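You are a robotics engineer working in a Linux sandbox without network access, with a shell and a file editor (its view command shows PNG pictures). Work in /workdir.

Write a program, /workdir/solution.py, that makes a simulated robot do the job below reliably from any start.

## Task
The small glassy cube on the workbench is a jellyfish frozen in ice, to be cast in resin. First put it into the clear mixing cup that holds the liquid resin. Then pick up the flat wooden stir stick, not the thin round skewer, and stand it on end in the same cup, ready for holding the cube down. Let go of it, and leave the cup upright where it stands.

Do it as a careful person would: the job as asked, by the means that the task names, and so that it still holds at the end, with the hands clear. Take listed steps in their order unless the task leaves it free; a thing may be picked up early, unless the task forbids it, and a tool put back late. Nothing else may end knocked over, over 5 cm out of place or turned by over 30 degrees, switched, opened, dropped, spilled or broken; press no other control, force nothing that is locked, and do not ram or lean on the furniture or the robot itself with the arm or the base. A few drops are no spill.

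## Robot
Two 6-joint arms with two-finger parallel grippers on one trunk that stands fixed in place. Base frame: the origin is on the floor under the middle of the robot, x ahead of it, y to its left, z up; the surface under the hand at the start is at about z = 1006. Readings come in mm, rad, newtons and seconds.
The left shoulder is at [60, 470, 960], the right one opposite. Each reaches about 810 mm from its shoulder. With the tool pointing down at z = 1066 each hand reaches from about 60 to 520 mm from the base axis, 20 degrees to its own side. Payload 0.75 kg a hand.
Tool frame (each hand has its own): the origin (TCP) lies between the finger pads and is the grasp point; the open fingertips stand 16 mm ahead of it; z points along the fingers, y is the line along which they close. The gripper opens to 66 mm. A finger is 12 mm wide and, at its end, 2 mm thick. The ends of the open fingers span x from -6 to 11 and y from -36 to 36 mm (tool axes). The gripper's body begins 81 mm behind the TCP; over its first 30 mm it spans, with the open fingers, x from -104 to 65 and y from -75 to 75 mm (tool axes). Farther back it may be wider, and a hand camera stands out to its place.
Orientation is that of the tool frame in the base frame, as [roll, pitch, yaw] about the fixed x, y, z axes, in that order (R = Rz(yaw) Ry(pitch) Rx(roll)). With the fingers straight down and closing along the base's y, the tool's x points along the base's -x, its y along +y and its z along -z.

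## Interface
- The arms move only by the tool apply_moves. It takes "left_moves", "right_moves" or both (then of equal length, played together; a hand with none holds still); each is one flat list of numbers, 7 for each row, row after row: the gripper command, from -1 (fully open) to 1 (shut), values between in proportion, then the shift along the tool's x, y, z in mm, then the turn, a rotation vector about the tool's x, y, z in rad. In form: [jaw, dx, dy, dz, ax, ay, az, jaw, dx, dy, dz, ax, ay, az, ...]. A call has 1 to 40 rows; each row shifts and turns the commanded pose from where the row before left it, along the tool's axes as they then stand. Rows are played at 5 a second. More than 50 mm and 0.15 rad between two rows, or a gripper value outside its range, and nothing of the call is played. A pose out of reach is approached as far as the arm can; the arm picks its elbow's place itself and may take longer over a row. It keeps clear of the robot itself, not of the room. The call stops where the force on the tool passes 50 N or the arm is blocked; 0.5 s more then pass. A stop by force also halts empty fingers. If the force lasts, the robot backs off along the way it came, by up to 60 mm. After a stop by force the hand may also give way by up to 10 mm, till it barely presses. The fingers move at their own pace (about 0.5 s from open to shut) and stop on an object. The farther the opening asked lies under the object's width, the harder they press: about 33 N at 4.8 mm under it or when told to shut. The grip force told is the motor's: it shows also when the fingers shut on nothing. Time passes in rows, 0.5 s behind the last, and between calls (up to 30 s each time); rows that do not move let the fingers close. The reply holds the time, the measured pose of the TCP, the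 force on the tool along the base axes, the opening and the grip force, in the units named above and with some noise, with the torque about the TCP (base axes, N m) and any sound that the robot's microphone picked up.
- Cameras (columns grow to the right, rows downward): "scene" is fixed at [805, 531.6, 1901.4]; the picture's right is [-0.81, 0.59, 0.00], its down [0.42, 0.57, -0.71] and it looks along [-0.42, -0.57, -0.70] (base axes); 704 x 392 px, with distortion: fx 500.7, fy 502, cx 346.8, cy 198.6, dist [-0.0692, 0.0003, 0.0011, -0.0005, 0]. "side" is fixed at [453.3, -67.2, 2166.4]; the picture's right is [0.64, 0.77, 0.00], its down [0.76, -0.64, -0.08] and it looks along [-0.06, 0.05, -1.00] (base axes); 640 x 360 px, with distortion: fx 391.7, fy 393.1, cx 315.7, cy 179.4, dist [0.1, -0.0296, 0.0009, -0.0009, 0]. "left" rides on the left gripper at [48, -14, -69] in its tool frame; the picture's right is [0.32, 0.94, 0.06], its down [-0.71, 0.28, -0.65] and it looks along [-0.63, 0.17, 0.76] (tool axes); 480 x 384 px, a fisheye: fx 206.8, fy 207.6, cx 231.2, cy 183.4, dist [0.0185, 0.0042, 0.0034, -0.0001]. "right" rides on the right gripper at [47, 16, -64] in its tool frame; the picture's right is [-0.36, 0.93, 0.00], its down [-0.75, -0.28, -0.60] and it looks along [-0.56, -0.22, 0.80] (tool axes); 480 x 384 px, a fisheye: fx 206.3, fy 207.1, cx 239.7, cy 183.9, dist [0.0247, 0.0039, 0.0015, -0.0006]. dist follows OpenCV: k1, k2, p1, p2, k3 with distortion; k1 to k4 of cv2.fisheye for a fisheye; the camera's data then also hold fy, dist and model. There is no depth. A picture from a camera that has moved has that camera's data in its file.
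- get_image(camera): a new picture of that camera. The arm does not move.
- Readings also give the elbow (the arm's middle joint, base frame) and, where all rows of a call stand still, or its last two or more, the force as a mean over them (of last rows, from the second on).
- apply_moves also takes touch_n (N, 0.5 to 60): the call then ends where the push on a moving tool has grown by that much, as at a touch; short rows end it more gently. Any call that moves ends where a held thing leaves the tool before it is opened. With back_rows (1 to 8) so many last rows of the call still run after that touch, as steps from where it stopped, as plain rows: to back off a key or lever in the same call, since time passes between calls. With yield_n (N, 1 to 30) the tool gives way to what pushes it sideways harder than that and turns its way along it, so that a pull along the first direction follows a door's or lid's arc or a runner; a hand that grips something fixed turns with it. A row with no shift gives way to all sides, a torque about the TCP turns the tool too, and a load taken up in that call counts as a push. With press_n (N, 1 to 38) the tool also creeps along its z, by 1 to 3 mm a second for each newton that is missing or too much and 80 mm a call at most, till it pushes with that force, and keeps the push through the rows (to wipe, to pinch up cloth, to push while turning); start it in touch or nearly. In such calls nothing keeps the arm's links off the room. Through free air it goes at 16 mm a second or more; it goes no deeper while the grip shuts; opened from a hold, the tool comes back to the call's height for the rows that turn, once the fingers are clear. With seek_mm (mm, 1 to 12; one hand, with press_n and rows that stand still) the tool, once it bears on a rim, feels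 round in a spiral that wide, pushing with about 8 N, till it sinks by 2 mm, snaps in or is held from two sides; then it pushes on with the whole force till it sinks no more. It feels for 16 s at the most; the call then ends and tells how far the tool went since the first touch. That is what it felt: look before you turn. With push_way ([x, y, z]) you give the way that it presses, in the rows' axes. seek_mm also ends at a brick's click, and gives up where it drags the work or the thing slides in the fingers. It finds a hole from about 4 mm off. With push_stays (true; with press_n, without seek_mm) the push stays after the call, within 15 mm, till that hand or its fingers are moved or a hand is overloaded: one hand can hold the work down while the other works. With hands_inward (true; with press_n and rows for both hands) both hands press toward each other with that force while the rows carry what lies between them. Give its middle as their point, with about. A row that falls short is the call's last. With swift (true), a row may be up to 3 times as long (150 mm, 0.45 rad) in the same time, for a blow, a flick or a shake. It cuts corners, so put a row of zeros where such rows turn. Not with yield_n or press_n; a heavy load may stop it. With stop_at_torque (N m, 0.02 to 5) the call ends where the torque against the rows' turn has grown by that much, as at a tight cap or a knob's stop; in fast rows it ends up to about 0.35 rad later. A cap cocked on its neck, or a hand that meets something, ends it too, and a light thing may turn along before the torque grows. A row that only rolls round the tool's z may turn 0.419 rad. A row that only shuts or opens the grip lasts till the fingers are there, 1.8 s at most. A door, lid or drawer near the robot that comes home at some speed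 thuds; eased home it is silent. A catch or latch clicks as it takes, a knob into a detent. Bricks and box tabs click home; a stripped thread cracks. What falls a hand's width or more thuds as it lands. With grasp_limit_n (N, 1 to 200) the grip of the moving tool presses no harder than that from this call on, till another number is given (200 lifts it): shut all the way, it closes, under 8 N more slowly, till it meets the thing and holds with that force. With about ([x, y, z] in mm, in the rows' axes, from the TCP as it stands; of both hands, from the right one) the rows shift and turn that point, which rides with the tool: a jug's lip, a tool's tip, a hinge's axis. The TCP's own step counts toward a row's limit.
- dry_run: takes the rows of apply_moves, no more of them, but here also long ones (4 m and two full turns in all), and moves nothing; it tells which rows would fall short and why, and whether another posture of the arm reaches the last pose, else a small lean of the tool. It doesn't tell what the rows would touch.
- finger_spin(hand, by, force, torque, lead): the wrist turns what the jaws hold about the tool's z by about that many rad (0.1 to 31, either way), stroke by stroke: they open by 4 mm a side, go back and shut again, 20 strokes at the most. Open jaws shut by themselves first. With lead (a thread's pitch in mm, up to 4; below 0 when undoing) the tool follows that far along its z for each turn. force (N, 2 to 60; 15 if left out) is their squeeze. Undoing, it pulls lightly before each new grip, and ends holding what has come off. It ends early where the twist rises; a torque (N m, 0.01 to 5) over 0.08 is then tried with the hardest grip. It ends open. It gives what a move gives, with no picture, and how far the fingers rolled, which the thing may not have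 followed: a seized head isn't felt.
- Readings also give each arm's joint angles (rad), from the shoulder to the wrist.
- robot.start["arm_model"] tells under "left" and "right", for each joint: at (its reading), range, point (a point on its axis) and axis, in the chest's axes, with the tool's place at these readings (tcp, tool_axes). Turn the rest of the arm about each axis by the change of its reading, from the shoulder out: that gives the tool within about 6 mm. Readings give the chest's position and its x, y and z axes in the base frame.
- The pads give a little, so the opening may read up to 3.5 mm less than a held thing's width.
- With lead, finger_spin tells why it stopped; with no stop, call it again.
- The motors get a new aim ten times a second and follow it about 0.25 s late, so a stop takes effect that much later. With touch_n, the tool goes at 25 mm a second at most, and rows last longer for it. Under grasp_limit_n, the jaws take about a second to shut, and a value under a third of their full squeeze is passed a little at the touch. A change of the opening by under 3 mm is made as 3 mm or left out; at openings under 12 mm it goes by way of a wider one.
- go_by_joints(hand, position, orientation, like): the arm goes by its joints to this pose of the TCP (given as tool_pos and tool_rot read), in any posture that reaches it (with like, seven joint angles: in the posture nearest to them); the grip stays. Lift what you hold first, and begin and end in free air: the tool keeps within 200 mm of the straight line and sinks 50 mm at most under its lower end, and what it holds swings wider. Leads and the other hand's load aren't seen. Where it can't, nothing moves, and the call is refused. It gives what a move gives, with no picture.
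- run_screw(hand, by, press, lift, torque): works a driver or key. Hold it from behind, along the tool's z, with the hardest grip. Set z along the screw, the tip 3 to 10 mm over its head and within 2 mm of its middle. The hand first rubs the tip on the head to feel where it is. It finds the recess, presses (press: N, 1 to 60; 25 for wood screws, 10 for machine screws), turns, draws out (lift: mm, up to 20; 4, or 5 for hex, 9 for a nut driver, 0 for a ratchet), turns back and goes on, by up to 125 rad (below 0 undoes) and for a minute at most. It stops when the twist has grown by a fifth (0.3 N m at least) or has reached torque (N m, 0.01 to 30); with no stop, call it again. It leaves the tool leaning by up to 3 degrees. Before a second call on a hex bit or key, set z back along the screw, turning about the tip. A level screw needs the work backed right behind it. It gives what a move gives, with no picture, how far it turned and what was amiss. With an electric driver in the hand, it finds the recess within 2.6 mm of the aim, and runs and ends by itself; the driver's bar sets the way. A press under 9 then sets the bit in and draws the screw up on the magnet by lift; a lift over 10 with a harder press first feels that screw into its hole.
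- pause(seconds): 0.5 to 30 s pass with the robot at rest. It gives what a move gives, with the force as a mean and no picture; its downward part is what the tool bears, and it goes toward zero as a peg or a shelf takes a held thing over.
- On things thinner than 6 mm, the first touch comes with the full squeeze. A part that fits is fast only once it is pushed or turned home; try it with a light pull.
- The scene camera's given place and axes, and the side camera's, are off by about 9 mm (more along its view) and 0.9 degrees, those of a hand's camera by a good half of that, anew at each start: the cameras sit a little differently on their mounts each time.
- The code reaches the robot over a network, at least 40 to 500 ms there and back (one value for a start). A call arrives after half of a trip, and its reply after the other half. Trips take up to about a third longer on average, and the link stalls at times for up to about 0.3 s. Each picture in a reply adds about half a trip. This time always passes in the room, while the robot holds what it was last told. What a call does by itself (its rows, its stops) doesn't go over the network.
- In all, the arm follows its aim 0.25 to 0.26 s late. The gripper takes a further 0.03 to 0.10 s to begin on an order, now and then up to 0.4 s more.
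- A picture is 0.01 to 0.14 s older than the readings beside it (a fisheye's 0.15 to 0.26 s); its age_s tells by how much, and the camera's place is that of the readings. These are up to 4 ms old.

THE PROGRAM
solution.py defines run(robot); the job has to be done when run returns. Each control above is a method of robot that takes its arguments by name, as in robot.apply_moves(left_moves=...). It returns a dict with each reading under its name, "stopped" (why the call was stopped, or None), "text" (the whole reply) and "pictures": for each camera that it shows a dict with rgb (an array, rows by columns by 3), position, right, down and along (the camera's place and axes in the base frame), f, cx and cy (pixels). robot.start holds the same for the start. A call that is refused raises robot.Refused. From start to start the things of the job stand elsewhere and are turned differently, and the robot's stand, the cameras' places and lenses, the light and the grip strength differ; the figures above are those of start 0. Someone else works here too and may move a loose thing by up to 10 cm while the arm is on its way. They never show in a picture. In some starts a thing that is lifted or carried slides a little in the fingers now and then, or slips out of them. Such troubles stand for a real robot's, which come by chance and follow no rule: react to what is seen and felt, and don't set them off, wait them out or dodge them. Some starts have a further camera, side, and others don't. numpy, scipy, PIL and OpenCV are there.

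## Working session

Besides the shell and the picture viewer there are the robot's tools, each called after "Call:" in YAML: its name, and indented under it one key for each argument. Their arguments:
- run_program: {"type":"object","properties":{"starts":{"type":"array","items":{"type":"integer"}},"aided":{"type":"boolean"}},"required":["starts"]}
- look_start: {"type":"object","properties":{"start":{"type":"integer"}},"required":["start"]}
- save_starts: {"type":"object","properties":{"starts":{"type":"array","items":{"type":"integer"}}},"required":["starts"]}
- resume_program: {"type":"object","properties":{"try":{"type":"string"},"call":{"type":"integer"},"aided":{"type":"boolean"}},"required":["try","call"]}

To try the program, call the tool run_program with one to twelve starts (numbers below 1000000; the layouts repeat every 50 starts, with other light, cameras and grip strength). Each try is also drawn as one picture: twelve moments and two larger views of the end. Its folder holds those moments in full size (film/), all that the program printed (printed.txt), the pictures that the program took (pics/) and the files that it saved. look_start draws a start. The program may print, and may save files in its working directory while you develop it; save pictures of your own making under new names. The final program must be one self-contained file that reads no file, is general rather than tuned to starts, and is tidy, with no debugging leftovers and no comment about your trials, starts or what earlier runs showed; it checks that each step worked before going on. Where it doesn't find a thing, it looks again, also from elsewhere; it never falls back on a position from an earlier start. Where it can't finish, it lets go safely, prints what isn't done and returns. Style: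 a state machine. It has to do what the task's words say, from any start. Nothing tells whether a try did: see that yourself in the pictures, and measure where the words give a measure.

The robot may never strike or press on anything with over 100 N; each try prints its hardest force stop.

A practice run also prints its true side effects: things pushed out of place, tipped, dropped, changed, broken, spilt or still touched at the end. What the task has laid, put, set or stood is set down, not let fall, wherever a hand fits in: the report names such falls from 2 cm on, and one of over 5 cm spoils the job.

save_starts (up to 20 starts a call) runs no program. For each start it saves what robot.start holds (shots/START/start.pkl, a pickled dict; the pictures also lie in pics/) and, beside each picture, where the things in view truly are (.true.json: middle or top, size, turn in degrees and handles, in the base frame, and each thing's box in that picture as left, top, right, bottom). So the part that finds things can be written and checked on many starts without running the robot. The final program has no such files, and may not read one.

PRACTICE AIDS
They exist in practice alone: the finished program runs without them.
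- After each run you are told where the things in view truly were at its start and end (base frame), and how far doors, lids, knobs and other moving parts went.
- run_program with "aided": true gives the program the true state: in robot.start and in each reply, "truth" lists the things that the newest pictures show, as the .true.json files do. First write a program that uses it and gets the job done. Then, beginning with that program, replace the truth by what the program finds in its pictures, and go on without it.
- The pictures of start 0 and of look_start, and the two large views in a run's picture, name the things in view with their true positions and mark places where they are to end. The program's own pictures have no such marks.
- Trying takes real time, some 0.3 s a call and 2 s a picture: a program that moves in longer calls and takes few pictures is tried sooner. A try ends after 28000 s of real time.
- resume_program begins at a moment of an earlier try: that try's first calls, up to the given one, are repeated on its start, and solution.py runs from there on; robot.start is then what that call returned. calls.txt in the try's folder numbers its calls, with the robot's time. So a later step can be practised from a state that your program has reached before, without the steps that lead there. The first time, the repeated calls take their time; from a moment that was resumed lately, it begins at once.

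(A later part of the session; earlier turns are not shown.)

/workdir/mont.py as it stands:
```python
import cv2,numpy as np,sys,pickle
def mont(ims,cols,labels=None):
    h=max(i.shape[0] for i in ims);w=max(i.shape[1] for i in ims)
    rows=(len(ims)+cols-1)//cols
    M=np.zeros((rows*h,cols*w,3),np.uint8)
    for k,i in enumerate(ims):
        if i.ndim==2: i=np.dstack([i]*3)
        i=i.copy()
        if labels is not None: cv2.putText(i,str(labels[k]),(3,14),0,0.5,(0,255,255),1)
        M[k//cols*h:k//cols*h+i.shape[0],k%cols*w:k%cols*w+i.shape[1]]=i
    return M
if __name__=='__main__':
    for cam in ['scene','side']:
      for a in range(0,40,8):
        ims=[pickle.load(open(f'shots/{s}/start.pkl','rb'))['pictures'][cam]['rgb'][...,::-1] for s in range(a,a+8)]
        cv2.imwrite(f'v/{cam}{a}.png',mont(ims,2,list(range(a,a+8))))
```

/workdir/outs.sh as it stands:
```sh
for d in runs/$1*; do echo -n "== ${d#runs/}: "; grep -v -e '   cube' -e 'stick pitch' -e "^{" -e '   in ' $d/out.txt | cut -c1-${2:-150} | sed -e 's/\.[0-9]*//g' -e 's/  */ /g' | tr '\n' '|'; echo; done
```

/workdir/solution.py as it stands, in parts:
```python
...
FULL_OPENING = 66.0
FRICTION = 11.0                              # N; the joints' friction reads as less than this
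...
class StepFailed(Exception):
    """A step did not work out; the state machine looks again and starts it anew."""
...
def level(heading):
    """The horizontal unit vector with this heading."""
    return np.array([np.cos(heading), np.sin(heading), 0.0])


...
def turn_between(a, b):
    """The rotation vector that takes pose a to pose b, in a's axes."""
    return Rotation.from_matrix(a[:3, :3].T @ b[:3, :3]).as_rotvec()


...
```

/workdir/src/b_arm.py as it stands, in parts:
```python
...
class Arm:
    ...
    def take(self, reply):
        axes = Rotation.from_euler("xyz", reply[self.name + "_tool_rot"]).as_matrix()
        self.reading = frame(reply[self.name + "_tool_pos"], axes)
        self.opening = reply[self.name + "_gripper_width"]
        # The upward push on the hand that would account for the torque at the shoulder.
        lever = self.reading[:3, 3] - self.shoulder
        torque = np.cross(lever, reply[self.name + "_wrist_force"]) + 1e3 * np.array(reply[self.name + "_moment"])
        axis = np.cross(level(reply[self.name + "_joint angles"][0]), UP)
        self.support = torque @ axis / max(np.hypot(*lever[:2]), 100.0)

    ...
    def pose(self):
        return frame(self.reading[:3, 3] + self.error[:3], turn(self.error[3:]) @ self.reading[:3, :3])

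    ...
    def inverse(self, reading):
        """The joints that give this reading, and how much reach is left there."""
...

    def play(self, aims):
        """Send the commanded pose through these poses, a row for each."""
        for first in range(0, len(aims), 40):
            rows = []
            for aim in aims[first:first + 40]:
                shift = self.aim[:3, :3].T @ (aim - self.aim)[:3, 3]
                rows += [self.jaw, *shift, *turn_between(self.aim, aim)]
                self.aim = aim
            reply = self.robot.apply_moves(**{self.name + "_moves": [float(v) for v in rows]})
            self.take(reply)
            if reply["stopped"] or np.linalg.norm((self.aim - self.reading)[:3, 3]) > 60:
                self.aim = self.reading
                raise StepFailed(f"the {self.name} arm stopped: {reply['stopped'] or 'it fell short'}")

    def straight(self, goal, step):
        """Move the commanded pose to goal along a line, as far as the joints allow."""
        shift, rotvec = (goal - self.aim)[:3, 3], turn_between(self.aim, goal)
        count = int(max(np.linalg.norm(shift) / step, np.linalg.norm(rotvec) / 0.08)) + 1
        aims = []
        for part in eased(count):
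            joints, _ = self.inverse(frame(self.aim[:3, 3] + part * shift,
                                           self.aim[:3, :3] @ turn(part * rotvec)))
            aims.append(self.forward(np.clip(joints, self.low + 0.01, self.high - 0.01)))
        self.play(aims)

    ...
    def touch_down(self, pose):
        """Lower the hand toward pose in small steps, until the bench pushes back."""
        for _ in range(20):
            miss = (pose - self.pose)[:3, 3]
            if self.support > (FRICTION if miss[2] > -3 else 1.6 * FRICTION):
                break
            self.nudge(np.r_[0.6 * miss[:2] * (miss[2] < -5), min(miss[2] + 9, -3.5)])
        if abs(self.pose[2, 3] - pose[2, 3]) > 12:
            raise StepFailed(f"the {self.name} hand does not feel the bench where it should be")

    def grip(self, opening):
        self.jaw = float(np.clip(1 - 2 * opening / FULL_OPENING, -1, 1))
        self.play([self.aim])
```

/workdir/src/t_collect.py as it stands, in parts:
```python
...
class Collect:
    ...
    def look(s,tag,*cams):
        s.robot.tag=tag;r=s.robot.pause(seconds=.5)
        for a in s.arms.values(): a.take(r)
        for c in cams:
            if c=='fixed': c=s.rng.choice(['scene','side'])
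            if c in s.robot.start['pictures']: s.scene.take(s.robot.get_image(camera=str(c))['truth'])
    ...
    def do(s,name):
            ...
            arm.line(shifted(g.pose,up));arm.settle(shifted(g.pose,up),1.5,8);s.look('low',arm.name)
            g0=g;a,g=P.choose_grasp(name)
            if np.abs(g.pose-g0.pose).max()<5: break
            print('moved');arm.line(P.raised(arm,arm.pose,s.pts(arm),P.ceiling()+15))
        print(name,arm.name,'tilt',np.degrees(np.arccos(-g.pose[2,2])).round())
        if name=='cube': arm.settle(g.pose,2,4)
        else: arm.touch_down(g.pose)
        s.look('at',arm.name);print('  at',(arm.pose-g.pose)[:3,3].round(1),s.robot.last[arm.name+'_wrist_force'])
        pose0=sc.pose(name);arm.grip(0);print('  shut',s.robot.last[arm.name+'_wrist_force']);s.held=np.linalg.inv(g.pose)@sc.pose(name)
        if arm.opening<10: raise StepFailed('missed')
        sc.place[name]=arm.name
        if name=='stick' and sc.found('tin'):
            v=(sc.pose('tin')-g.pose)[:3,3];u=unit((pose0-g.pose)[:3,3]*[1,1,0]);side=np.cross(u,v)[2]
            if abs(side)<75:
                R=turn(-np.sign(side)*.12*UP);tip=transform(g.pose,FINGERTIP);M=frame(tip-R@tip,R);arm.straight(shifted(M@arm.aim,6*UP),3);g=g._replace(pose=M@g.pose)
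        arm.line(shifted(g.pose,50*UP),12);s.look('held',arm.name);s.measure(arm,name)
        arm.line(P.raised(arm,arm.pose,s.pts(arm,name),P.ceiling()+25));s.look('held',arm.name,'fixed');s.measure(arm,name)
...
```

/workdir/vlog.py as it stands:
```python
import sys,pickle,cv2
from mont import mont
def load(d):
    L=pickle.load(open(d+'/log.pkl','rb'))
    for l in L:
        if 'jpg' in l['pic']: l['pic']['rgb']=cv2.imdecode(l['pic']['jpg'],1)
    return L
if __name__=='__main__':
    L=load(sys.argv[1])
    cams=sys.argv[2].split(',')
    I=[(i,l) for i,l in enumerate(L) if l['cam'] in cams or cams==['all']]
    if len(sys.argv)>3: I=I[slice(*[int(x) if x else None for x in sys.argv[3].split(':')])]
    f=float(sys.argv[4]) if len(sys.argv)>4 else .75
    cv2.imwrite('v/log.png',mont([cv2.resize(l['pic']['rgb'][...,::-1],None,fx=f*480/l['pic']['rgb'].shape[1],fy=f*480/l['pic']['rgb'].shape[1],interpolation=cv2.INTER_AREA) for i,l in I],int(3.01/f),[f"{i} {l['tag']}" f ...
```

View /workdir/v/a.png

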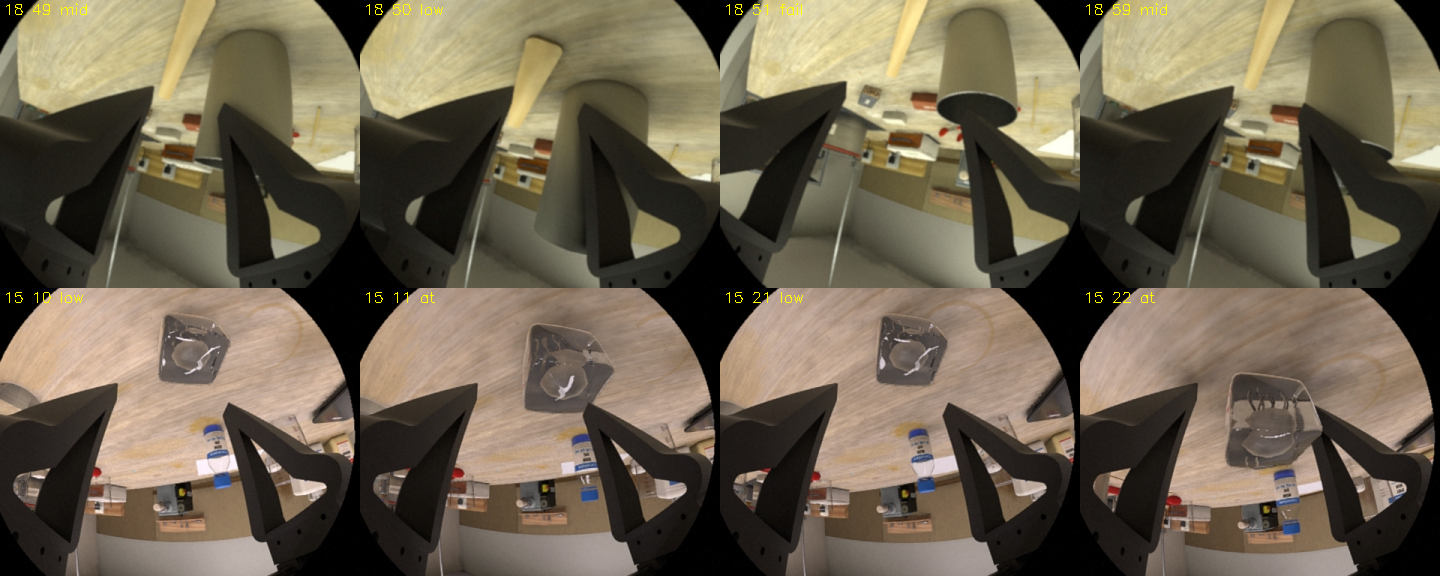

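View /workdir/runs/012_start18/film.png

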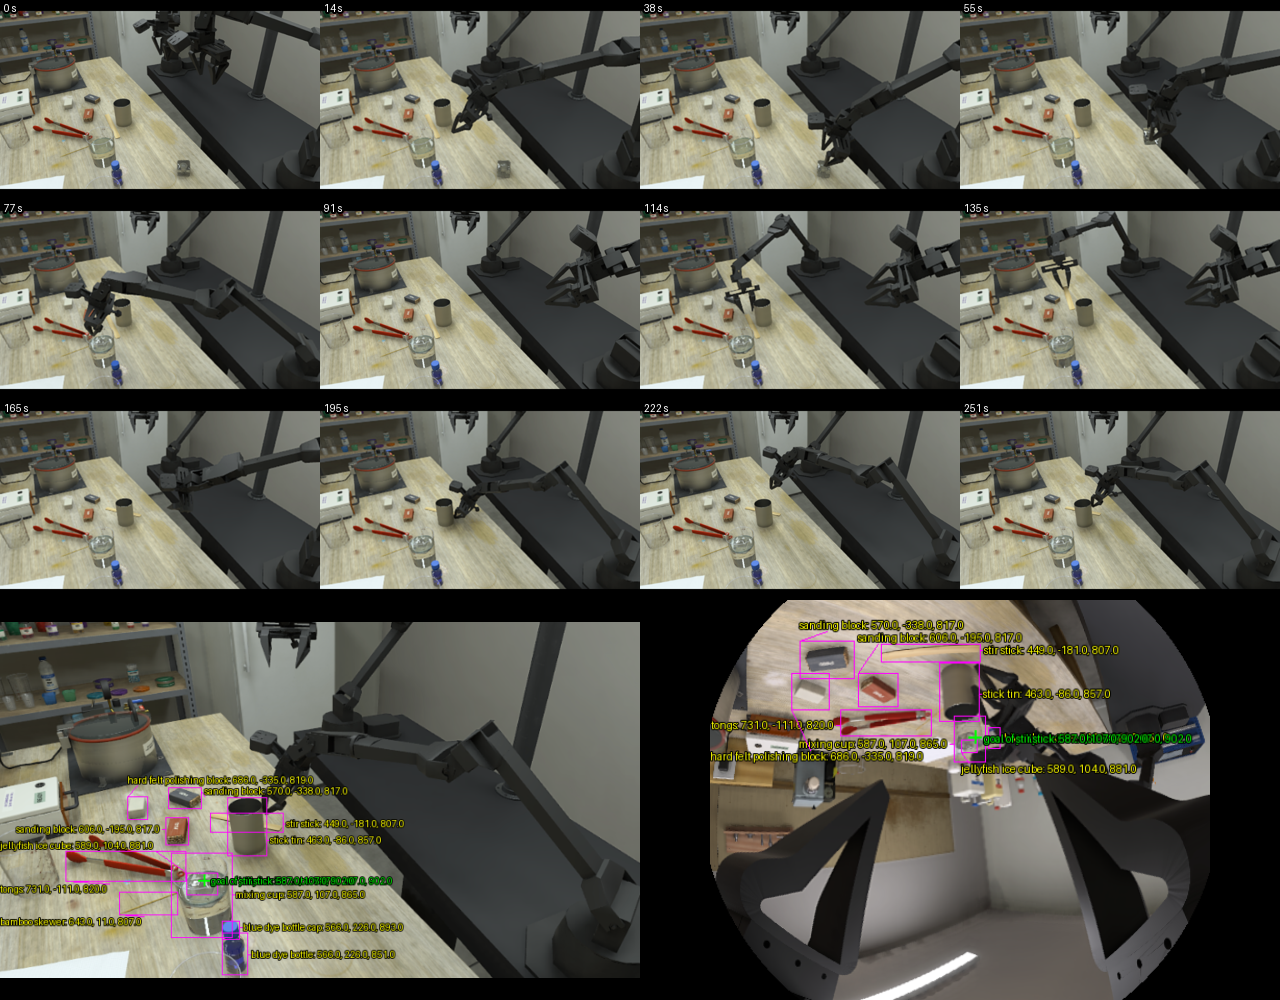

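```bash
cd /workdir && python3 - <<'E'
b=open('src/b_arm.py').read()
b=b.replace('''level(reply[self.name + "_joint angles"][0])''','''level(self.inverse(self.reading)[0][0])''')
a=b.index('    def play(');e=b.index('    def straight(')
b=b[:a]+'''    def play(self, aims, **options):
        """Send the commanded pose through these poses, a row for each."""
        for first in range(0, len(aims), 40):
            rows, last = [], self.aim
            for aim in aims[first:first + 40]:
                rows += [self.jaw, *last[:3, :3].T @ (aim - last)[:3, 3], *turn_between(last, aim)]
                last = aim
            reply = self.robot.apply_moves(**{self.name + "_moves": [float(v) for v in rows]}, **options)
            self.take(reply)
            self.aim = self.reading if reply["stopped"] else last
            if reply["stopped"]:
                raise StepFailed(reply["stopped"])

'''+b[e:]
b=b.replace('''            if self.support > (FRICTION if miss[2] > -3 else 1.6 * FRICTION):
                break''','''            if self.support > (FRICTION if miss[2] > -4 else 1.3 * FRICTION) or (self.reading - self.aim)[2, 3] > 22:
                break''')
b=b.replace("min(miss[2] + 9, -3.5)]","min(miss[2] + 10, -3)]")
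b=b.replace('''    def grip(self, opening):
        self.jaw = float(np.clip(1 - 2 * opening / FULL_OPENING, -1, 1))
        self.play([self.aim])
''','''    def open_to(self, opening):
        self.jaw = float(np.clip(1 - 2 * opening / FULL_OPENING, -1, 1))
        self.play([self.aim])

    def shut(self):
        """Close slowly, so that nothing is flicked away, and then squeeze."""
        self.jaw = 1.0
        for force in (4, 200):
            self.play([self.aim], grasp_limit_n=force)
''')
open('src/b_arm.py','w').write(b)
c=open('src/t_collect.py').read()
c=c.replace("arm.grip(0);print('  shut',","t0=s.robot.last['t'];arm.shut();s.look('shut',arm.name);print('  shut',s.robot.last['t']-t0,np.degrees(turn_between(pose0,sc.pose(name))[2]),").replace(".grip(",".open_to(")
open('src/t_collect.py','w').write(c)
E
cat src/{a_base,b_arm,d_plan,t_truth,t_collect}.py > solution.py
```

```text
(no output)
```

Call:
run_program:
  starts: [61,72,24,25,26,27,28,29,30,31,33,34]
  aided: true

```text
start 61: the program ran to its end; ended at 217 s after 167 calls; force stops 0; side effects: stick pot tipped; stick pot was pushed out of place; stick pot is still touched; picture: runs/013_start61/film.png
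truly, at the start (base frame, mm): jellyfish ice cube middle [322.0, 111.0, 884.0], turned -41.0 degrees; mixing cup middle [357.0, -72.0, 925.0], turned -73.0 degrees; stir stick middle [344.0, -248.0, 868.0], turned -93.0 degrees; stick tin middle [296.0, -238.0, 918.0], turned -148.0 degrees; sanding block middle [373.0, -399.0, 879.0], turned -82.0 degrees; bamboo skewer middle [466.0, -176.0, 868.0], turned 21.0 degrees; tongs middle [554.0, -288.0, 881.0], turned -54.0 degrees; hard felt polishing block middle [469.0, -448.0, 881.0], turned -83.0 degrees; ice cube mould middle [616.0, 553.0, 890.0], turned -25.0 degrees; sanding block middle [391.0, -516.0, 879.0], turned -99.0 degrees
truly, at the end (base frame, mm): jellyfish ice cube middle [363.0, -65.0, 944.0], turned -51.0 degrees; mixing cup middle [357.0, -72.0, 925.0], turned -73.0 degrees; stir stick middle [335.0, -87.0, 960.0], turned 177.0 degrees; sanding block middle [373.0, -399.0, 879.0], turned -82.0 degrees; sanding block middle [391.0, -516.0, 879.0], turned -99.0 degrees; stick tin middle [149.0, -225.0, 867.0], turned -94.0 degrees; hard felt polishing block middle [469.0, -448.0, 881.0], turned -83.0 degrees; bamboo skewer middle [466.0, -176.0, 868.0], turned 21.0 degrees; tongs middle [554.0, -288.0, 881.0], turned -54.0 degrees
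truly, parts that move: kitchen scale tare button slides from 0 (shut) to 2 (open) mm: -0 at the start, -0 to -0 on the way, -0 at the end

start 72: the program ran to its end; ended at 234 s after 213 calls; force stops 0; side effects: none; picture: runs/013_start72/film.png
truly, at the start (base frame, mm): jellyfish ice cube middle [488.0, 272.0, 924.0], turned -139.0 degrees; mixing cup middle [692.0, 178.0, 970.0], turned 33.0 degrees; stir stick middle [485.0, 48.0, 907.0], turned -6.0 degrees; sanding block middle [613.0, -330.0, 918.0], turned -102.0 degrees
truly, at the end (base frame, mm): jellyfish ice cube middle [703.0, 176.0, 981.0], turned -103.0 degrees; mixing cup middle [691.0, 177.0, 970.0], turned 33.0 degrees; stir stick middle [661.0, 186.0, 1006.0], turned 0.0 degrees
truly, parts that move: kitchen scale tare button slides from 0 (shut) to 2 (open) mm: -0 at the start, -0 to -0 on the way, -0 at the end

start 24: the program ran to its end; ended at 225 s after 166 calls; force stops 0; side effects: none; picture: runs/013_start24/film.png
truly, at the start (base frame, mm): jellyfish ice cube middle [401.0, 171.0, 935.0], turned -114.0 degrees; mixing cup middle [395.0, -97.0, 981.0], turned -99.0 degrees; stir stick middle [403.0, -273.0, 917.0], turned -94.0 degrees; sanding block middle [421.0, -423.0, 928.0], turned -111.0 degrees; stick tin middle [342.0, -292.0, 973.0], turned -110.0 degrees; sanding block middle [450.0, -598.0, 928.0], turned -125.0 degrees; hard felt polishing block middle [531.0, -490.0, 930.0], turned -129.0 degrees; kitchen scale tare button middle [536.0, 392.0, 935.0], slid to -0.0 (shut 0.0, open 2.0); tongs middle [560.0, -367.0, 930.0], turned -49.0 degrees; kitchen scale middle [622.0, 455.0, 924.0],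 turned -86.0 degrees; ice cube mould middle [588.0, 670.0, 940.0], turned -18.0 degrees; bamboo skewer middle [541.0, -186.0, 917.0], turned 12.0 degrees; measuring beaker middle [560.0, 759.0, 948.0], turned -66.0 degrees
truly, at the end (base frame, mm): jellyfish ice cube middle [408.0, -91.0, 990.0], turned -158.0 degrees; mixing cup middle [395.0, -96.0, 981.0], turned -99.0 degrees; stir stick middle [364.0, -107.0, 1020.0], turned -119.0 degrees; stick tin middle [342.0, -292.0, 973.0], turned -110.0 degrees; sanding block middle [421.0, -423.0, 928.0], turned -111.0 degrees; kitchen scale tare button middle [536.0, 392.0, 935.0], slid to -0.0 (shut 0.0, open 2.0); tongs middle [560.0, -367.0, 930.0], turned -49.0 degrees; hard felt polishing block middle [531.0, -490.0, 930.0], turned -129.0 degrees; sanding block middle [450.0, -598.0, 928.0], turned -125.0 degrees; bamboo skewer middle [541.0, -186.0, 917.0], turned 12.0 degrees
truly, parts that move: kitchen scale tare button slides from 0 (shut) to 2 (open) mm: -0 at the start, -0 to -0 on the way, -0 at the end

start 25: the program ran to its end; ended at 288 s after 214 calls; force stops 0; side effects: none; picture: runs/013_start25/film.png
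truly, at the start (base frame, mm): jellyfish ice cube middle [342.0, 50.0, 826.0], turned 21.0 degrees; mixing cup middle [541.0, -33.0, 868.0], turned 178.0 degrees; stir stick middle [438.0, -207.0, 810.0], turned -98.0 degrees; stick tin middle [386.0, -208.0, 860.0], turned -93.0 degrees; blue dye bottle cap middle [563.0, 147.0, 893.0], turned -104.0 degrees; sanding block middle [437.0, -387.0, 820.0], turned -108.0 degrees; blue dye bottle middle [563.0, 147.0, 853.0], turned -104.0 degrees; tongs middle [572.0, -215.0, 822.0], turned -60.0 degrees; bamboo skewer middle [562.0, -138.0, 809.0], turned 12.0 degrees
truly, at the end (base frame, mm): jellyfish ice cube middle [553.0, -29.0, 885.0], turned -80.0 degrees; mixing cup middle [541.0, -33.0, 868.0], turned 178.0 degrees; stir stick middle [514.0, -38.0, 901.0], turned -131.0 degrees; stick tin middle [386.0, -208.0, 860.0], turned -93.0 degrees; sanding block middle [437.0, -387.0, 820.0], turned -108.0 degrees; sanding block middle [472.0, -506.0, 820.0], turned -100.0 degrees; blue dye bottle cap middle [563.0, 147.0, 893.0], turned -104.0 degrees; hard felt polishing block middle [555.0, -481.0, 821.0], turned -65.0 degrees
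truly, parts that move: kitchen scale tare button slides from 0 (shut) to 2 (open) mm: -0 at the start, -0 to -0 on the way, -0 at the end; vacuum chamber lid turns from 0 (shut) to 105 (open) degrees: -0 at the start, -0 to -0 on the way, -0 at the end; curing box drawer slides from 0 (shut) to 118 (open) mm: 0 at the start, 0 to 0 on the way, 0 at the end

start 26: the program ran to its end; ended at 179 s after 163 calls; force stops 0; side effects: none; picture: runs/013_start26/film.png
truly, at the start (base frame, mm): jellyfish ice cube middle [456.0, 171.0, 930.0], turned -96.0 degrees; mixing cup middle [578.0, -57.0, 972.0], turned 112.0 degrees; stir stick middle [459.0, -271.0, 913.0], turned -105.0 degrees; sanding block middle [471.0, -407.0, 924.0], turned -114.0 degrees; kitchen scale tare button middle [471.0, 385.0, 930.0], slid to -0.0 (shut 0.0, open 2.0); stick tin middle [393.0, -264.0, 964.0], turned -63.0 degrees; sanding block middle [483.0, -573.0, 924.0], turned -43.0 degrees; kitchen scale middle [566.0, 411.0, 920.0], turned -107.0 degrees; hard felt polishing block middle [573.0, -538.0, 926.0], turned -136.0 degrees; tongs middle [586.0, -349.0, 925.0], turned -45.0 degrees; ice cube mould middle [599.0, 588.0, 936.0], turned -57.0 degrees; measuring beaker middle [605.0, 696.0, 945.0], turned -23.0 degrees; vacuum chamber lid middle [648.0, -732.0, 1078.0], turned to -0.0 degrees (shut 0.0, open 105.0); vent valve middle [542.0, -834.0, 1067.0], turned to 0.0 degrees (shut 0.0, open 90.0)
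truly, at the end (base frame, mm): jellyfish ice cube middle [584.0, -45.0, 987.0], turned -30.0 degrees; mixing cup middle [578.0, -57.0, 972.0], turned 112.0 degrees; stir stick middle [562.0, -81.0, 1006.0], turned 18.0 degrees; stick tin middle [393.0, -264.0, 964.0], turned -63.0 degrees; kitchen scale tare button middle [471.0, 385.0, 930.0], slid to -0.0 (shut 0.0, open 2.0); sanding block middle [471.0, -407.0, 924.0], turned -114.0 degrees; kitchen scale middle [566.0, 411.0, 920.0], turned -107.0 degrees; blue dye bottle cap middle [579.0, 123.0, 1018.0], turned -57.0 degrees; tongs middle [588.0, -348.0, 925.0], turned -45.0 degrees; sanding block middle [483.0, -573.0, 924.0], turned -43.0 degrees
truly, parts that move: kitchen scale tare button slides from 0 (shut) to 2 (open) mm: -0 at the start, -0 to -0 on the way, -0 at the end; vacuum chamber lid turns from 0 (shut) to 105 (open) degrees: -0 at the start, -0 to -0 on the way, -0 at the end; vent valve turns from 0 (shut) to 90 (open) degrees: 0 at the start, 0 to 0 on the way, 0 at the end; resin pump slides from 0 (shut) to 30 (open) mm: -0 at the start, -0 to -0 on the way, -0 at the end

start 27: the program ran to its end; ended at 339 s after 211 calls; force stops 0; side effects: none; picture: runs/013_start27/film.png
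truly, at the start (base frame, mm): jellyfish ice cube middle [417.0, 136.0, 839.0], turned -78.0 degrees; mixing cup middle [491.0, 70.0, 882.0], turned -78.0 degrees; stir stick middle [513.0, -103.0, 823.0], turned -87.0 degrees; stick tin middle [466.0, -118.0, 874.0], turned -108.0 degrees
truly, at the end (base frame, mm): jellyfish ice cube middle [502.0, 77.0, 898.0], turned -59.0 degrees; mixing cup middle [491.0, 70.0, 882.0], turned -78.0 degrees; stir stick middle [466.0, 59.0, 914.0], turned -117.0 degrees; sanding block middle [538.0, -361.0, 833.0], turned -45.0 degrees; stick tin middle [466.0, -118.0, 874.0], turned -108.0 degrees
truly, parts that move: kitchen scale tare button slides from 0 (shut) to 2 (open) mm: -0 at the start, -0 to -0 on the way, -0 at the end

start 28: the program ran to its end; ended at 200 s after 166 calls; force stops 0; side effects: none; picture: runs/013_start28/film.png
truly, at the start (base frame, mm): jellyfish ice cube middle [616.0, 198.0, 904.0], turned -55.0 degrees; mixing cup middle [681.0, 106.0, 950.0], turned 87.0 degrees; stir stick middle [621.0, -147.0, 886.0], turned -100.0 degrees; sanding block middle [610.0, -367.0, 897.0], turned -147.0 degrees; sanding block middle [656.0, -490.0, 897.0], turned -140.0 degrees
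truly, at the end (base frame, mm): jellyfish ice cube middle [693.0, 114.0, 960.0], turned -145.0 degrees; mixing cup middle [681.0, 106.0, 950.0], turned 87.0 degrees; stir stick middle [656.0, 89.0, 986.0], turned -143.0 degrees; sanding block middle [610.0, -367.0, 897.0], turned -147.0 degrees; stick tin middle [569.0, -130.0, 942.0], turned -109.0 degrees
truly, parts that move: kitchen scale tare button slides from 0 (shut) to 2 (open) mm: -0 at the start, -0 to -0 on the way, -0 at the end

start 29: the program ran to its end; ended at 279 s after 216 calls; force stops 0; side effects: none; picture: runs/013_start29/film.png
truly, at the start (base frame, mm): jellyfish ice cube middle [471.0, 111.0, 911.0], turned -38.0 degrees; mixing cup middle [636.0, -60.0, 954.0], turned -170.0 degrees; stir stick middle [489.0, -370.0, 895.0], turned -28.0 degrees; stick tin middle [518.0, -289.0, 946.0], turned -97.0 degrees; kitchen scale tare button middle [547.0, 368.0, 911.0], slid to -0.0 (shut 0.0, open 2.0); ice cube mould middle [632.0, 553.0, 916.0], turned -120.0 degrees; distilled water bottle cap middle [683.0, 658.0, 1091.0], turned -10.0 degrees; kitchen scale middle [643.0, 390.0, 902.0], turned -110.0 degrees; measuring beaker middle [598.0, 690.0, 926.0], turned -104.0 degrees
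truly, at the end (base frame, mm): jellyfish ice cube middle [628.0, -48.0, 970.0], turned -53.0 degrees; mixing cup middle [637.0, -59.0, 954.0], turned -168.0 degrees; stir stick middle [660.0, -74.0, 988.0], turned -174.0 degrees; stick tin middle [518.0, -289.0, 946.0], turned -97.0 degrees; kitchen scale tare button middle [547.0, 368.0, 911.0], slid to -0.0 (shut 0.0, open 2.0)
truly, parts that move: kitchen scale tare button slides from 0 (shut) to 2 (open) mm: -0 at the start, -0 to -0 on the way, -0 at the end; vacuum chamber lid turns from 0 (shut) to 105 (open) degrees: -0 at the start, -0 to -0 on the way, -0 at the end

start 30: the program ran to its end; ended at 306 s after 254 calls; force stops 0; side effects: tongs was pushed out of place; picture: runs/013_start30/film.png
truly, at the start (base frame, mm): jellyfish ice cube middle [558.0, -275.0, 1042.0], turned 96.0 degrees; mixing cup middle [687.0, -372.0, 1088.0], turned -86.0 degrees; stir stick middle [600.0, -572.0, 1024.0], turned -93.0 degrees; stick tin middle [544.0, -578.0, 1080.0], turned -55.0 degrees; measuring beaker middle [642.0, 402.0, 1060.0], turned -87.0 degrees; blue dye bottle cap middle [671.0, -277.0, 1135.0], turned -50.0 degrees; blue dye bottle middle [671.0, -277.0, 1081.0], turned -50.0 degrees
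truly, at the end (base frame, mm): jellyfish ice cube middle [701.0, -376.0, 1097.0], turned 75.0 degrees; mixing cup middle [687.0, -372.0, 1088.0], turned -86.0 degrees; stir stick middle [656.0, -377.0, 1127.0], turned 50.0 degrees; stick tin middle [530.0, -582.0, 1080.0], turned -57.0 degrees; blue dye bottle cap middle [671.0, -277.0, 1135.0], turned -50.0 degrees; measuring beaker middle [642.0, 402.0, 1060.0], turned -87.0 degrees
truly, parts that move: kitchen scale tare button slides from 0 (shut) to 2 (open) mm: -0 at the start, -0 to -0 on the way, -0 at the end

start 31: the program ran to its end; ended at 243 s after 232 calls; force stops 0; side effects: none; picture: runs/013_start31/film.png
truly, at the start (base frame, mm): jellyfish ice cube middle [548.0, 264.0, 927.0], turned 104.0 degrees; mixing cup middle [629.0, 106.0, 973.0], turned 35.0 degrees; stir stick middle [612.0, -126.0, 909.0], turned -92.0 degrees; vent valve middle [536.0, -725.0, 1062.0], turned to 0.0 degrees (shut 0.0, open 90.0); vacuum chamber lid middle [661.0, -626.0, 1072.0], turned to -0.0 degrees (shut 0.0, open 105.0); sanding block middle [596.0, -318.0, 920.0], turned -132.0 degrees; pump valve middle [539.0, -809.0, 1062.0], turned to 0.0 degrees (shut 0.0, open 90.0); sanding block middle [660.0, -416.0, 920.0], turned -106.0 degrees; kitchen scale tare button middle [680.0, 498.0, 927.0], slid to -0.0 (shut 0.0, open 2.0)
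truly, at the end (base frame, mm): jellyfish ice cube middle [643.0, 107.0, 982.0], turned 96.0 degrees; mixing cup middle [629.0, 106.0, 973.0], turned 35.0 degrees; stir stick middle [603.0, 87.0, 1012.0], turned -104.0 degrees; sanding block middle [597.0, -320.0, 920.0], turned -133.0 degrees
truly, parts that move: vent valve turns from 0 (shut) to 90 (open) degrees: 0 at the start, 0 to 0 on the way, 0 at the end; vacuum chamber lid turns from 0 (shut) to 105 (open) degrees: -0 at the start, -0 to -0 on the way, -0 at the end; pump valve turns from 0 (shut) to 90 (open) degrees: 0 at the start, 0 to 0 on the way, 0 at the end; kitchen scale tare button slides from 0 (shut) to 2 (open) mm: -0 at the start, -0 to -0 on the way, -0 at the end; curing box start button slides from 0 (shut) to 2 (open) mm: -0 at the start, -0 to -0 on the way, -0 at the end; curing box drawer slides from 0 (shut) to 131 (open) mm: 0 at the start, 0 to 0 on the way, 0 at the end

start 33: the program ran to its end; ended at 256 s after 212 calls; force stops 0; side effects: stick pot tipped; stick pot was pushed out of place; stick pot is still touched; picture: runs/013_start33/film.png
truly, at the start (base frame, mm): jellyfish ice cube middle [299.0, 271.0, 899.0], turned 116.0 degrees; mixing cup middle [338.0, -27.0, 945.0], turned -82.0 degrees; stir stick middle [325.0, -220.0, 881.0], turned -111.0 degrees; stick tin middle [274.0, -213.0, 936.0], turned -76.0 degrees; bamboo skewer middle [470.0, -162.0, 881.0], turned -9.0 degrees; tongs middle [505.0, -244.0, 894.0], turned 31.0 degrees; sanding block middle [321.0, -401.0, 892.0], turned -54.0 degrees
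truly, at the end (base frame, mm): jellyfish ice cube middle [348.0, -16.0, 956.0], turned 139.0 degrees; mixing cup middle [338.0, -27.0, 945.0], turned -83.0 degrees; stir stick middle [316.0, -49.0, 982.0], turned -176.0 degrees; sanding block middle [321.0, -401.0, 892.0], turned -54.0 degrees; sanding block middle [319.0, -523.0, 892.0], turned -61.0 degrees; hard felt polishing block middle [452.0, -475.0, 894.0], turned -106.0 degrees; tongs middle [505.0, -244.0, 894.0], turned 31.0 degrees; stick tin middle [140.0, -179.0, 871.0], turned -96.0 degrees; bamboo skewer middle [507.0, -185.0, 881.0], turned 16.0 degrees
truly, parts that move: kitchen scale tare button slides from 0 (shut) to 2 (open) mm: -0 at the start, -0 to -0 on the way, -0 at the end

start 34: the program ran to its end; ended at 325 s after 297 calls; force stops 0; side effects: none; picture: runs/013_start34/film.png
truly, at the start (base frame, mm): jellyfish ice cube middle [455.0, -66.0, 1006.0], turned 44.0 degrees; mixing cup middle [645.0, -174.0, 1052.0], turned 21.0 degrees; stir stick middle [629.0, -413.0, 988.0], turned -85.0 degrees; stick tin middle [572.0, -406.0, 1044.0], turned -81.0 degrees; measuring beaker middle [586.0, 548.0, 1023.0], turned -42.0 degrees; ice cube mould middle [635.0, 437.0, 1014.0], turned -27.0 degrees
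truly, at the end (base frame, mm): jellyfish ice cube middle [659.0, -176.0, 1061.0], turned -10.0 degrees; mixing cup middle [645.0, -174.0, 1052.0], turned 21.0 degrees; stir stick middle [614.0, -181.0, 1090.0], turned -125.0 degrees; stick tin middle [550.0, -404.0, 1044.0], turned -79.0 degrees
truly, parts that move: kitchen scale tare button slides from 0 (shut) to 2 (open) mm: -0 at the start, -0 to -0 on the way, -0 at the end; curing box drawer slides from 0 (shut) to 131 (open) mm: 0 at the start, 0 to 0 on the way, 0 at the end; vacuum chamber lid turns from 0 (shut) to 105 (open) degrees: -0 at the start, -0 to -0 on the way, -0 at the end
```

```bash
cd /workdir; cat > moved.py <<'E'
import sys,pickle,glob,numpy as np
for d in sorted(glob.glob('runs/'+sys.argv[1]+'*')):
    L=pickle.load(open(d+'/log.pkl','rb'));last={};o=''
    for i,l in enumerate(L):
        for t in l['truth'] or []:
            n=t['name']
            if n in('stick tin','tongs','mixing cup','bamboo skewer'):
                if n in last and np.linalg.norm(np.subtract(t['centre'],last[n][0]))>2.5: o+=f" | {n} {last[n][1]}->{i} {l['tag']} {np.subtract(t['centre'],last[n][0])}"
                last[n]=(t['centre'],f"{i} {l['tag']}")
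    if o: print(d[5:],o[:600])
E
python3 moved.py 01; for s in 61 33 30 34; do bash outs.sh 013_start$s 100; done; python3 - <<'E'
import vlog,cv2
from mont import mont
I=[];N=[]
for s,cam in((61,'right'),(33,'right'),(30,'right')):
    L=vlog.load(f'runs/013_start{s}')
    k=[i for i,l in enumerate(L) if l['cam']==cam and l['tag'] in('low','at','shut','held') and l['read'][cam+'_gripper_width']<41.5 and l['read'][cam+'_gripper_width']>12 and i>28]
    for i in k[:4]: I.append(cv2.resize(L[i]['pic']['rgb'][...,::-1],None,fx=.75,fy=.75,interpolation=cv2.INTER_AREA));N.append(f'{s} {i} {L[i]["tag"]}')
cv2.imwrite('v/a.png',mont(I,4,N))
E
```

```text
010_start80  | stick tin 31 sweep->32 sweep [-10.   0.   0.] | stick tin 32 sweep->33 fail [-4. -1.  0.] | stick tin 43 at->44 held [-15.  -2.   0.]
010_start82  | mixing cup 30 high->31 low [10.  1.  0.] | stick tin 32 sweep->33 sweep [-31.  -2.   0.]
010_start84  | stick tin 31 sweep->32 sweep [-11.  -1.   0.]
011_start1  | tongs 37 held->38 held [ 6.  4. -2.] | bamboo skewer 37 held->38 held [-1. -6.  0.]
011_start11  | stick tin 36 at->37 held [-117.    6.  -50.]
011_start2  | tongs 35 low->36 fail [12. 14.  0.] | stick tin 46 at->47 held [-7.  3.  0.]
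012_start18  | stick tin 36 at->37 held [-9.  1.  0.] | stick tin 50 low->51 fail [6. 4. 0.]
012_start19  | stick tin 51 at->52 held [-3.  0.  0.]
012_start57  | tongs 40 held->41 fail [7. 5. 0.]
012_start61  | stick tin 36 at->37 held [-141.   10.  -51.]
013_start25  | bamboo skewer 54 shut->55 held [6. 0. 0.]
013_start29  | bamboo skewer 54 shut->55 held [2. 2. 0.]
013_start30  | stick tin 46 at->47 shut [-13.  -4.   0.] | tongs 48 held->49 held [42. 39.  0.]
013_start31  | tongs 38 shut->39 held [ 0. -2. 10.] | tongs 39 held->40 held [ 29.  21. -10.]
013_start33  | stick tin 37 at->38 shut [-134.   34.  -65.] | bamboo skewer 37 at->38 shut [ 37. -23.   0.]
013_start34  | stick tin 35 sweep->36 sweep [-8. -1.  0.] | stick tin 45 sweep->46 sweep [-13.   3.   0.]
013_start61  | stick tin 37 at->38 shut [-147.   13.  -50.]
== 013_start61: cube right tilt 21| at [ 0 -0 -0] [-1, -1, -7]| shut 5 2 [-0, -0, -0]|stick right tilt 25| at [-0 0 5] [-2, -4, 19]| shut 8 4 [-4, -2, 16]|END stick lean 26 foot 8 cube [ 6 7 19] tin moved [-147 13] cup moved [0 0]|
== 013_start33: cube left tilt 21| at [1 0 2] [0, -2, 8]| shut 4 -1 [-1, 1, 5]|stick right tilt 30| at [0 0 5] [-3, -7, 25]| shut 8 5 [-6, -1, 17]|FAILED stick shuffled|stick right tilt 30| at [ 0 -0 3 ] [0, -0, 12]| shut 8 0 [0, -4, 12]|END stick lean 24 foot 7 cube [10 11 11] tin moved [-134 34] cup moved [0 0]|
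== 013_start30: cube right tilt 25| at [ 1 -0 4] [-1, 0, 3]| shut 5 -4 [-9, -2, -0]|sweep {'name': 'stir stick', 'centre': [600, -572, 1024], 'size': [209, 23, 4], 'yaw': -|[ 1 -0 5] [23, 2, 17]|FAILED stick swept|stick right tilt 30| at [-0 -0 8] [11, 4, 19]| shut 8 -1 [-7, 0, 9]| > ['stopped in row 13 (right hand): the held thing left the tool; the commanded pose is now the me|FAILED stick stopped in row 13 (right hand): the held thing left the tool; the commanded pose is now|stick right tilt 30| at [-0 0 7] [5, 6, 18]| shut 8 -1 [-1, 1, 12]|END stick lean 25 foot 9 cube [14 -4 9] tin moved [-14 -4] cup moved [0 0]|
== 013_start34: cube right tilt 25| at [-0 -1 0] [2, 1, -1]| shut 5 0 [6, 8, 1]|sweep {'name': 'stir stick', 'centre': [629, -413, 988], 'size': [209, 23, 4], 'yaw': -8|[ 4 2 -6] [24, -4, 11]|FAILED stick swept|sweep {'name': 'stir stick', 'centre': [614, -412, 988], 'size': [209, 23, 4], 'yaw': -9|[ 3 3 -7] [24, -4, 11]|FAILED stick swept|stick right tilt 30| at [-1 0 -8] [20, -6, 15]| shut 8 1 [-19, 3, -0]|FAILED stick shuffled|stick right tilt 30| at [ 0 -1 -8] [21, -12, 15]| shut 8 1 [-10, 4, 2]|END stick lean 24 foot 7 cube [14 -2 9] tin moved [-22 2] cup moved [0 0]|
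```

View /workdir/v/a.png

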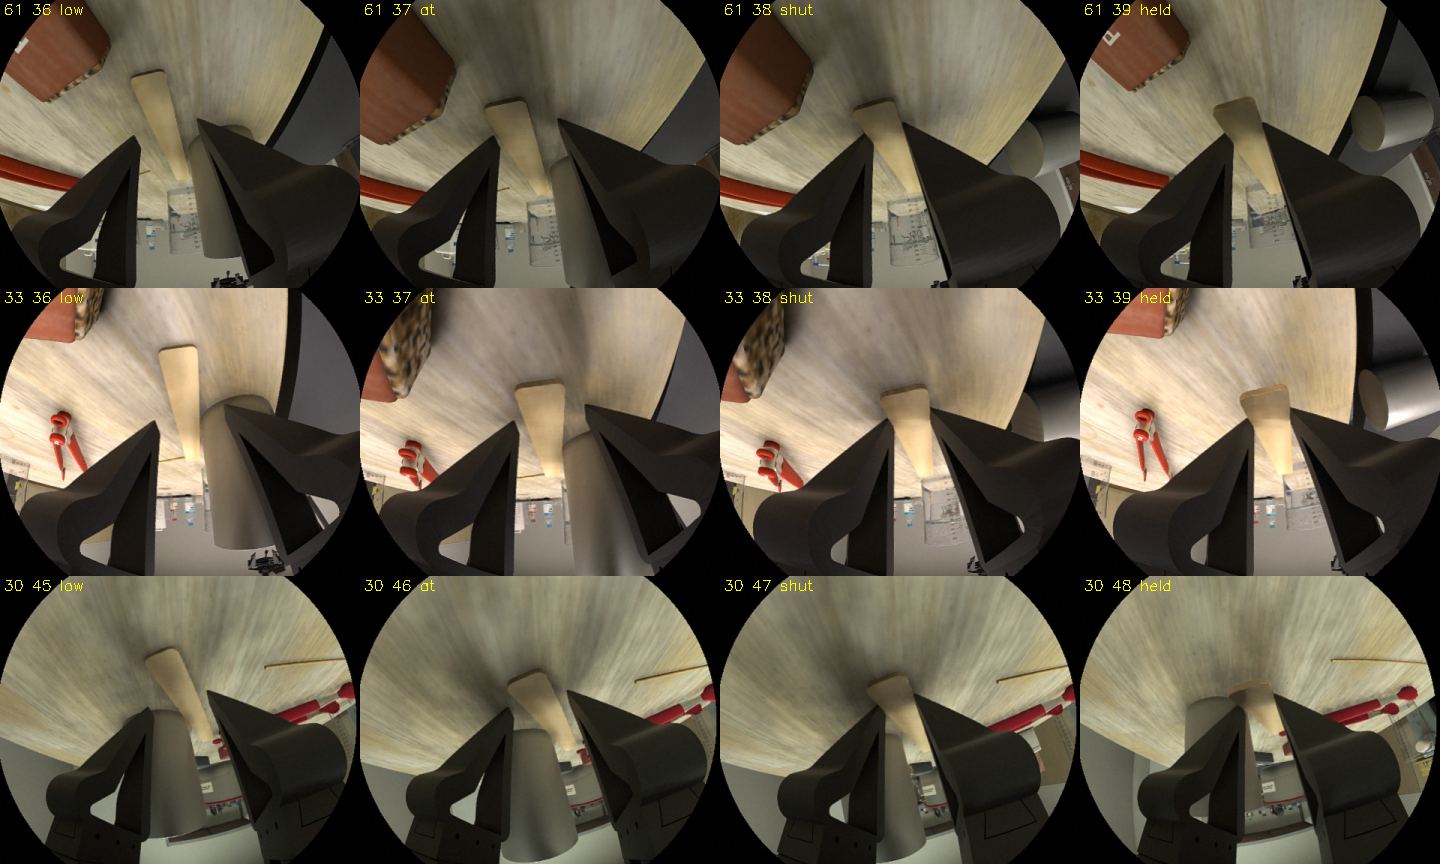

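```bash
cd /workdir && grep -n get_image runs/013_start33/calls.txt | sed -n 38p; grep -n get_image runs/013_start61/calls.txt | sed -n 38p; cat > solution.py <<'E'
def run(robot):
    def show(tag,r):
        T={t['name']:t for t in robot.get_image(camera='right')['truth']}
        print(tag,r['t'],r['right_gripper_width'],r['right_finger_force'],r['right_wrist_force'],[(T[n]['centre'],T[n]['yaw']) for n in('stir stick','stick tin') if n in T])
    show('start',robot.pause(seconds=.5))
    for f in(3,5,7,9,12,16,200):
        show(f,robot.apply_moves(right_moves=[1,0,0,0,0,0,0],grasp_limit_n=f))
E
```

```text
97:97 115.9 s get_image
101:101 131.2 s get_image
```

Call:
resume_program:
  try: "013_start33"
  call: 97
  aided: true

```text
start 33: the program ran to its end; ended at 132 s after 16 calls; force stops 0; side effects: stir stick is still touched; picture: runs/014_start33/film.png
truly, at the start (base frame, mm): jellyfish ice cube middle [299.0, 271.0, 899.0], turned 116.0 degrees; mixing cup middle [338.0, -27.0, 945.0], turned -82.0 degrees; stir stick middle [325.0, -220.0, 881.0], turned -111.0 degrees; stick tin middle [274.0, -213.0, 936.0], turned -76.0 degrees; bamboo skewer middle [470.0, -162.0, 881.0], turned -9.0 degrees; tongs middle [505.0, -244.0, 894.0], turned 31.0 degrees; sanding block middle [321.0, -401.0, 892.0], turned -54.0 degrees
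truly, at the end (base frame, mm): jellyfish ice cube middle [333.0, -28.0, 954.0], turned 117.0 degrees; mixing cup middle [338.0, -27.0, 945.0], turned -82.0 degrees; stir stick middle [317.0, -211.0, 882.0], turned -108.0 degrees; stick tin middle [262.0, -206.0, 936.0], turned -76.0 degrees; sanding block middle [321.0, -401.0, 892.0], turned -54.0 degrees; tongs middle [505.0, -244.0, 894.0], turned 31.0 degrees; bamboo skewer middle [484.0, -165.0, 881.0], turned -3.0 degrees; sanding block middle [319.0, -523.0, 892.0], turned -61.0 degrees; hard felt polishing block middle [452.0, -475.0, 894.0], turned -106.0 degrees; spare mixing cup middle [721.0, -332.0, 941.0], turned -75.0 degrees
start 117.0 39.8 3.0 [-2.2, -7.5, 26.6] [([325.0, -220.0, 881.0], -111.0), ([274.0, -213.0, 936.0], -76.0)]
3 122.8 39.7 2.4 [-3.0, -7.1, 26.5] [([325.0, -220.0, 881.0], -111.0), ([274.0, -213.0, 936.0], -76.0)]
5 124.4 37.2 4.5 [-9.3, -8.3, 25.3] [([325.0, -220.0, 881.0], -111.0), ([274.0, -213.0, 936.0], -76.0)]
7 125.4 37.2 4.6 [-9.9, -7.0, 25.3] [([325.0, -220.0, 881.0], -111.0), ([274.0, -213.0, 936.0], -76.0)]
9 126.9 33.1 5.9 [-9.6, -13.3, 30.6] [([325.0, -220.0, 881.0], -113.0), ([274.0, -213.0, 936.0], -76.0)]
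12 128.6 29.1 7.3 [-10.1, -13.0, 33.9] [([326.0, -221.0, 881.0], -117.0), ([274.0, -213.0, 936.0], -76.0)]
16 129.9 22.0 15.7 [-15.7, -7.4, 18.3] [([315.0, -211.0, 882.0], -108.0), ([262.0, -206.0, 936.0], -76.0)]
200 131.4 21.5 31.9 [-12.0, -0.4, 14.8] [([317.0, -211.0, 882.0], -108.0), ([262.0, -206.0, 936.0], -76.0)]
```

```bash
cd /workdir && cat > solution.py <<'E'
import numpy as np
from scipy.spatial.transform import Rotation as R
def run(robot):
    def show(tag,r):
        T={t['name']:t for t in robot.get_image(camera='right')['truth']}
        print(tag,r['t'],r['right_tool_pos'],r['right_gripper_width'],r['right_finger_force'],r['right_wrist_force'],[(T[n]['centre'],T[n]['yaw']) for n in('stir stick','stick tin') if n in T])
    r=robot.pause(seconds=.5);show('start',r)
    up=R.from_euler('xyz',r['right_tool_rot']).as_matrix()[2]
    while r['right_wrist_force'][2]>4:
        r=robot.apply_moves(right_moves=[-.18,*map(float,1.5*up),0,0,0]);print(r['right_tool_pos'],r['right_tool_rot'],r['right_wrist_force'],r['right_gripper_width'])
    for f in(4,8,14,200):
        show(f,robot.apply_moves(right_moves=[1,0,0,0,0,0,0],grasp_limit_n=f))
E
```

```text
(no output)
```

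Call:
resume_program:
  try: "013_start33"
  call: 97
  aided: true

```text
start 33: the program ran to its end; ended at 130 s after 14 calls; force stops 0; side effects: stir stick is still touched; picture: runs/015_start33/film.png
truly, at the start (base frame, mm): jellyfish ice cube middle [299.0, 271.0, 899.0], turned 116.0 degrees; mixing cup middle [338.0, -27.0, 945.0], turned -82.0 degrees; stir stick middle [325.0, -220.0, 881.0], turned -111.0 degrees; stick tin middle [274.0, -213.0, 936.0], turned -76.0 degrees; bamboo skewer middle [470.0, -162.0, 881.0], turned -9.0 degrees; tongs middle [505.0, -244.0, 894.0], turned 31.0 degrees; sanding block middle [321.0, -401.0, 892.0], turned -54.0 degrees
truly, at the end (base frame, mm): jellyfish ice cube middle [333.0, -28.0, 954.0], turned 117.0 degrees; mixing cup middle [338.0, -27.0, 945.0], turned -82.0 degrees; stir stick middle [318.0, -218.0, 882.0], turned -108.0 degrees; stick tin middle [256.0, -206.0, 936.0], turned -82.0 degrees; sanding block middle [321.0, -401.0, 892.0], turned -54.0 degrees; tongs middle [505.0, -244.0, 894.0], turned 31.0 degrees; bamboo skewer middle [482.0, -165.0, 881.0], turned -3.0 degrees; sanding block middle [319.0, -523.0, 892.0], turned -61.0 degrees; hard felt polishing block middle [452.0, -475.0, 894.0], turned -106.0 degrees; spare mixing cup middle [721.0, -332.0, 941.0], turned -75.0 degrees
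start 117.0 [296.5, -294.5, 903.0] 39.8 2.6 [-2.7, -6.9, 25.0] [([325.0, -220.0, 881.0], -111.0), ([274.0, -213.0, 936.0], -76.0)]
[296.5, -294.5, 903.0] [-3.14, 0.55, -1.932] [-4.6, -6.4, 21.9] 39.8
[296.5, -294.7, 903.0] [3.138, 0.548, -1.943] [-5.9, -4.0, 14.1] 39.7
[296.2, -294.8, 902.9] [3.133, 0.546, -1.953] [-6.5, -1.2, 6.6] 39.4
[296.1, -294.9, 902.9] [3.129, 0.546, -1.958] [-5.4, 1.0, 3.3] 39.3
4 126.2 [293.0, -293.7, 902.5] 31.5 3.3 [-3.2, 0.6, 6.2] [([325.0, -220.0, 881.0], -114.0), ([274.0, -213.0, 936.0], -76.0)]
8 127.2 [291.7, -293.0, 902.7] 28.5 5.3 [-7.0, 0.6, 7.8] [([326.0, -221.0, 881.0], -117.0), ([273.0, -213.0, 936.0], -76.0)]
14 128.3 [295.3, -296.6, 902.8] 22.0 11.8 [-0.9, 0.8, 4.1] [([317.0, -217.0, 882.0], -108.0), ([256.0, -206.0, 936.0], -82.0)]
200 129.3 [296.1, -297.4, 902.8] 21.4 31.7 [-0.4, -3.1, 3.1] [([318.0, -218.0, 882.0], -108.0), ([256.0, -206.0, 936.0], -82.0)]
```

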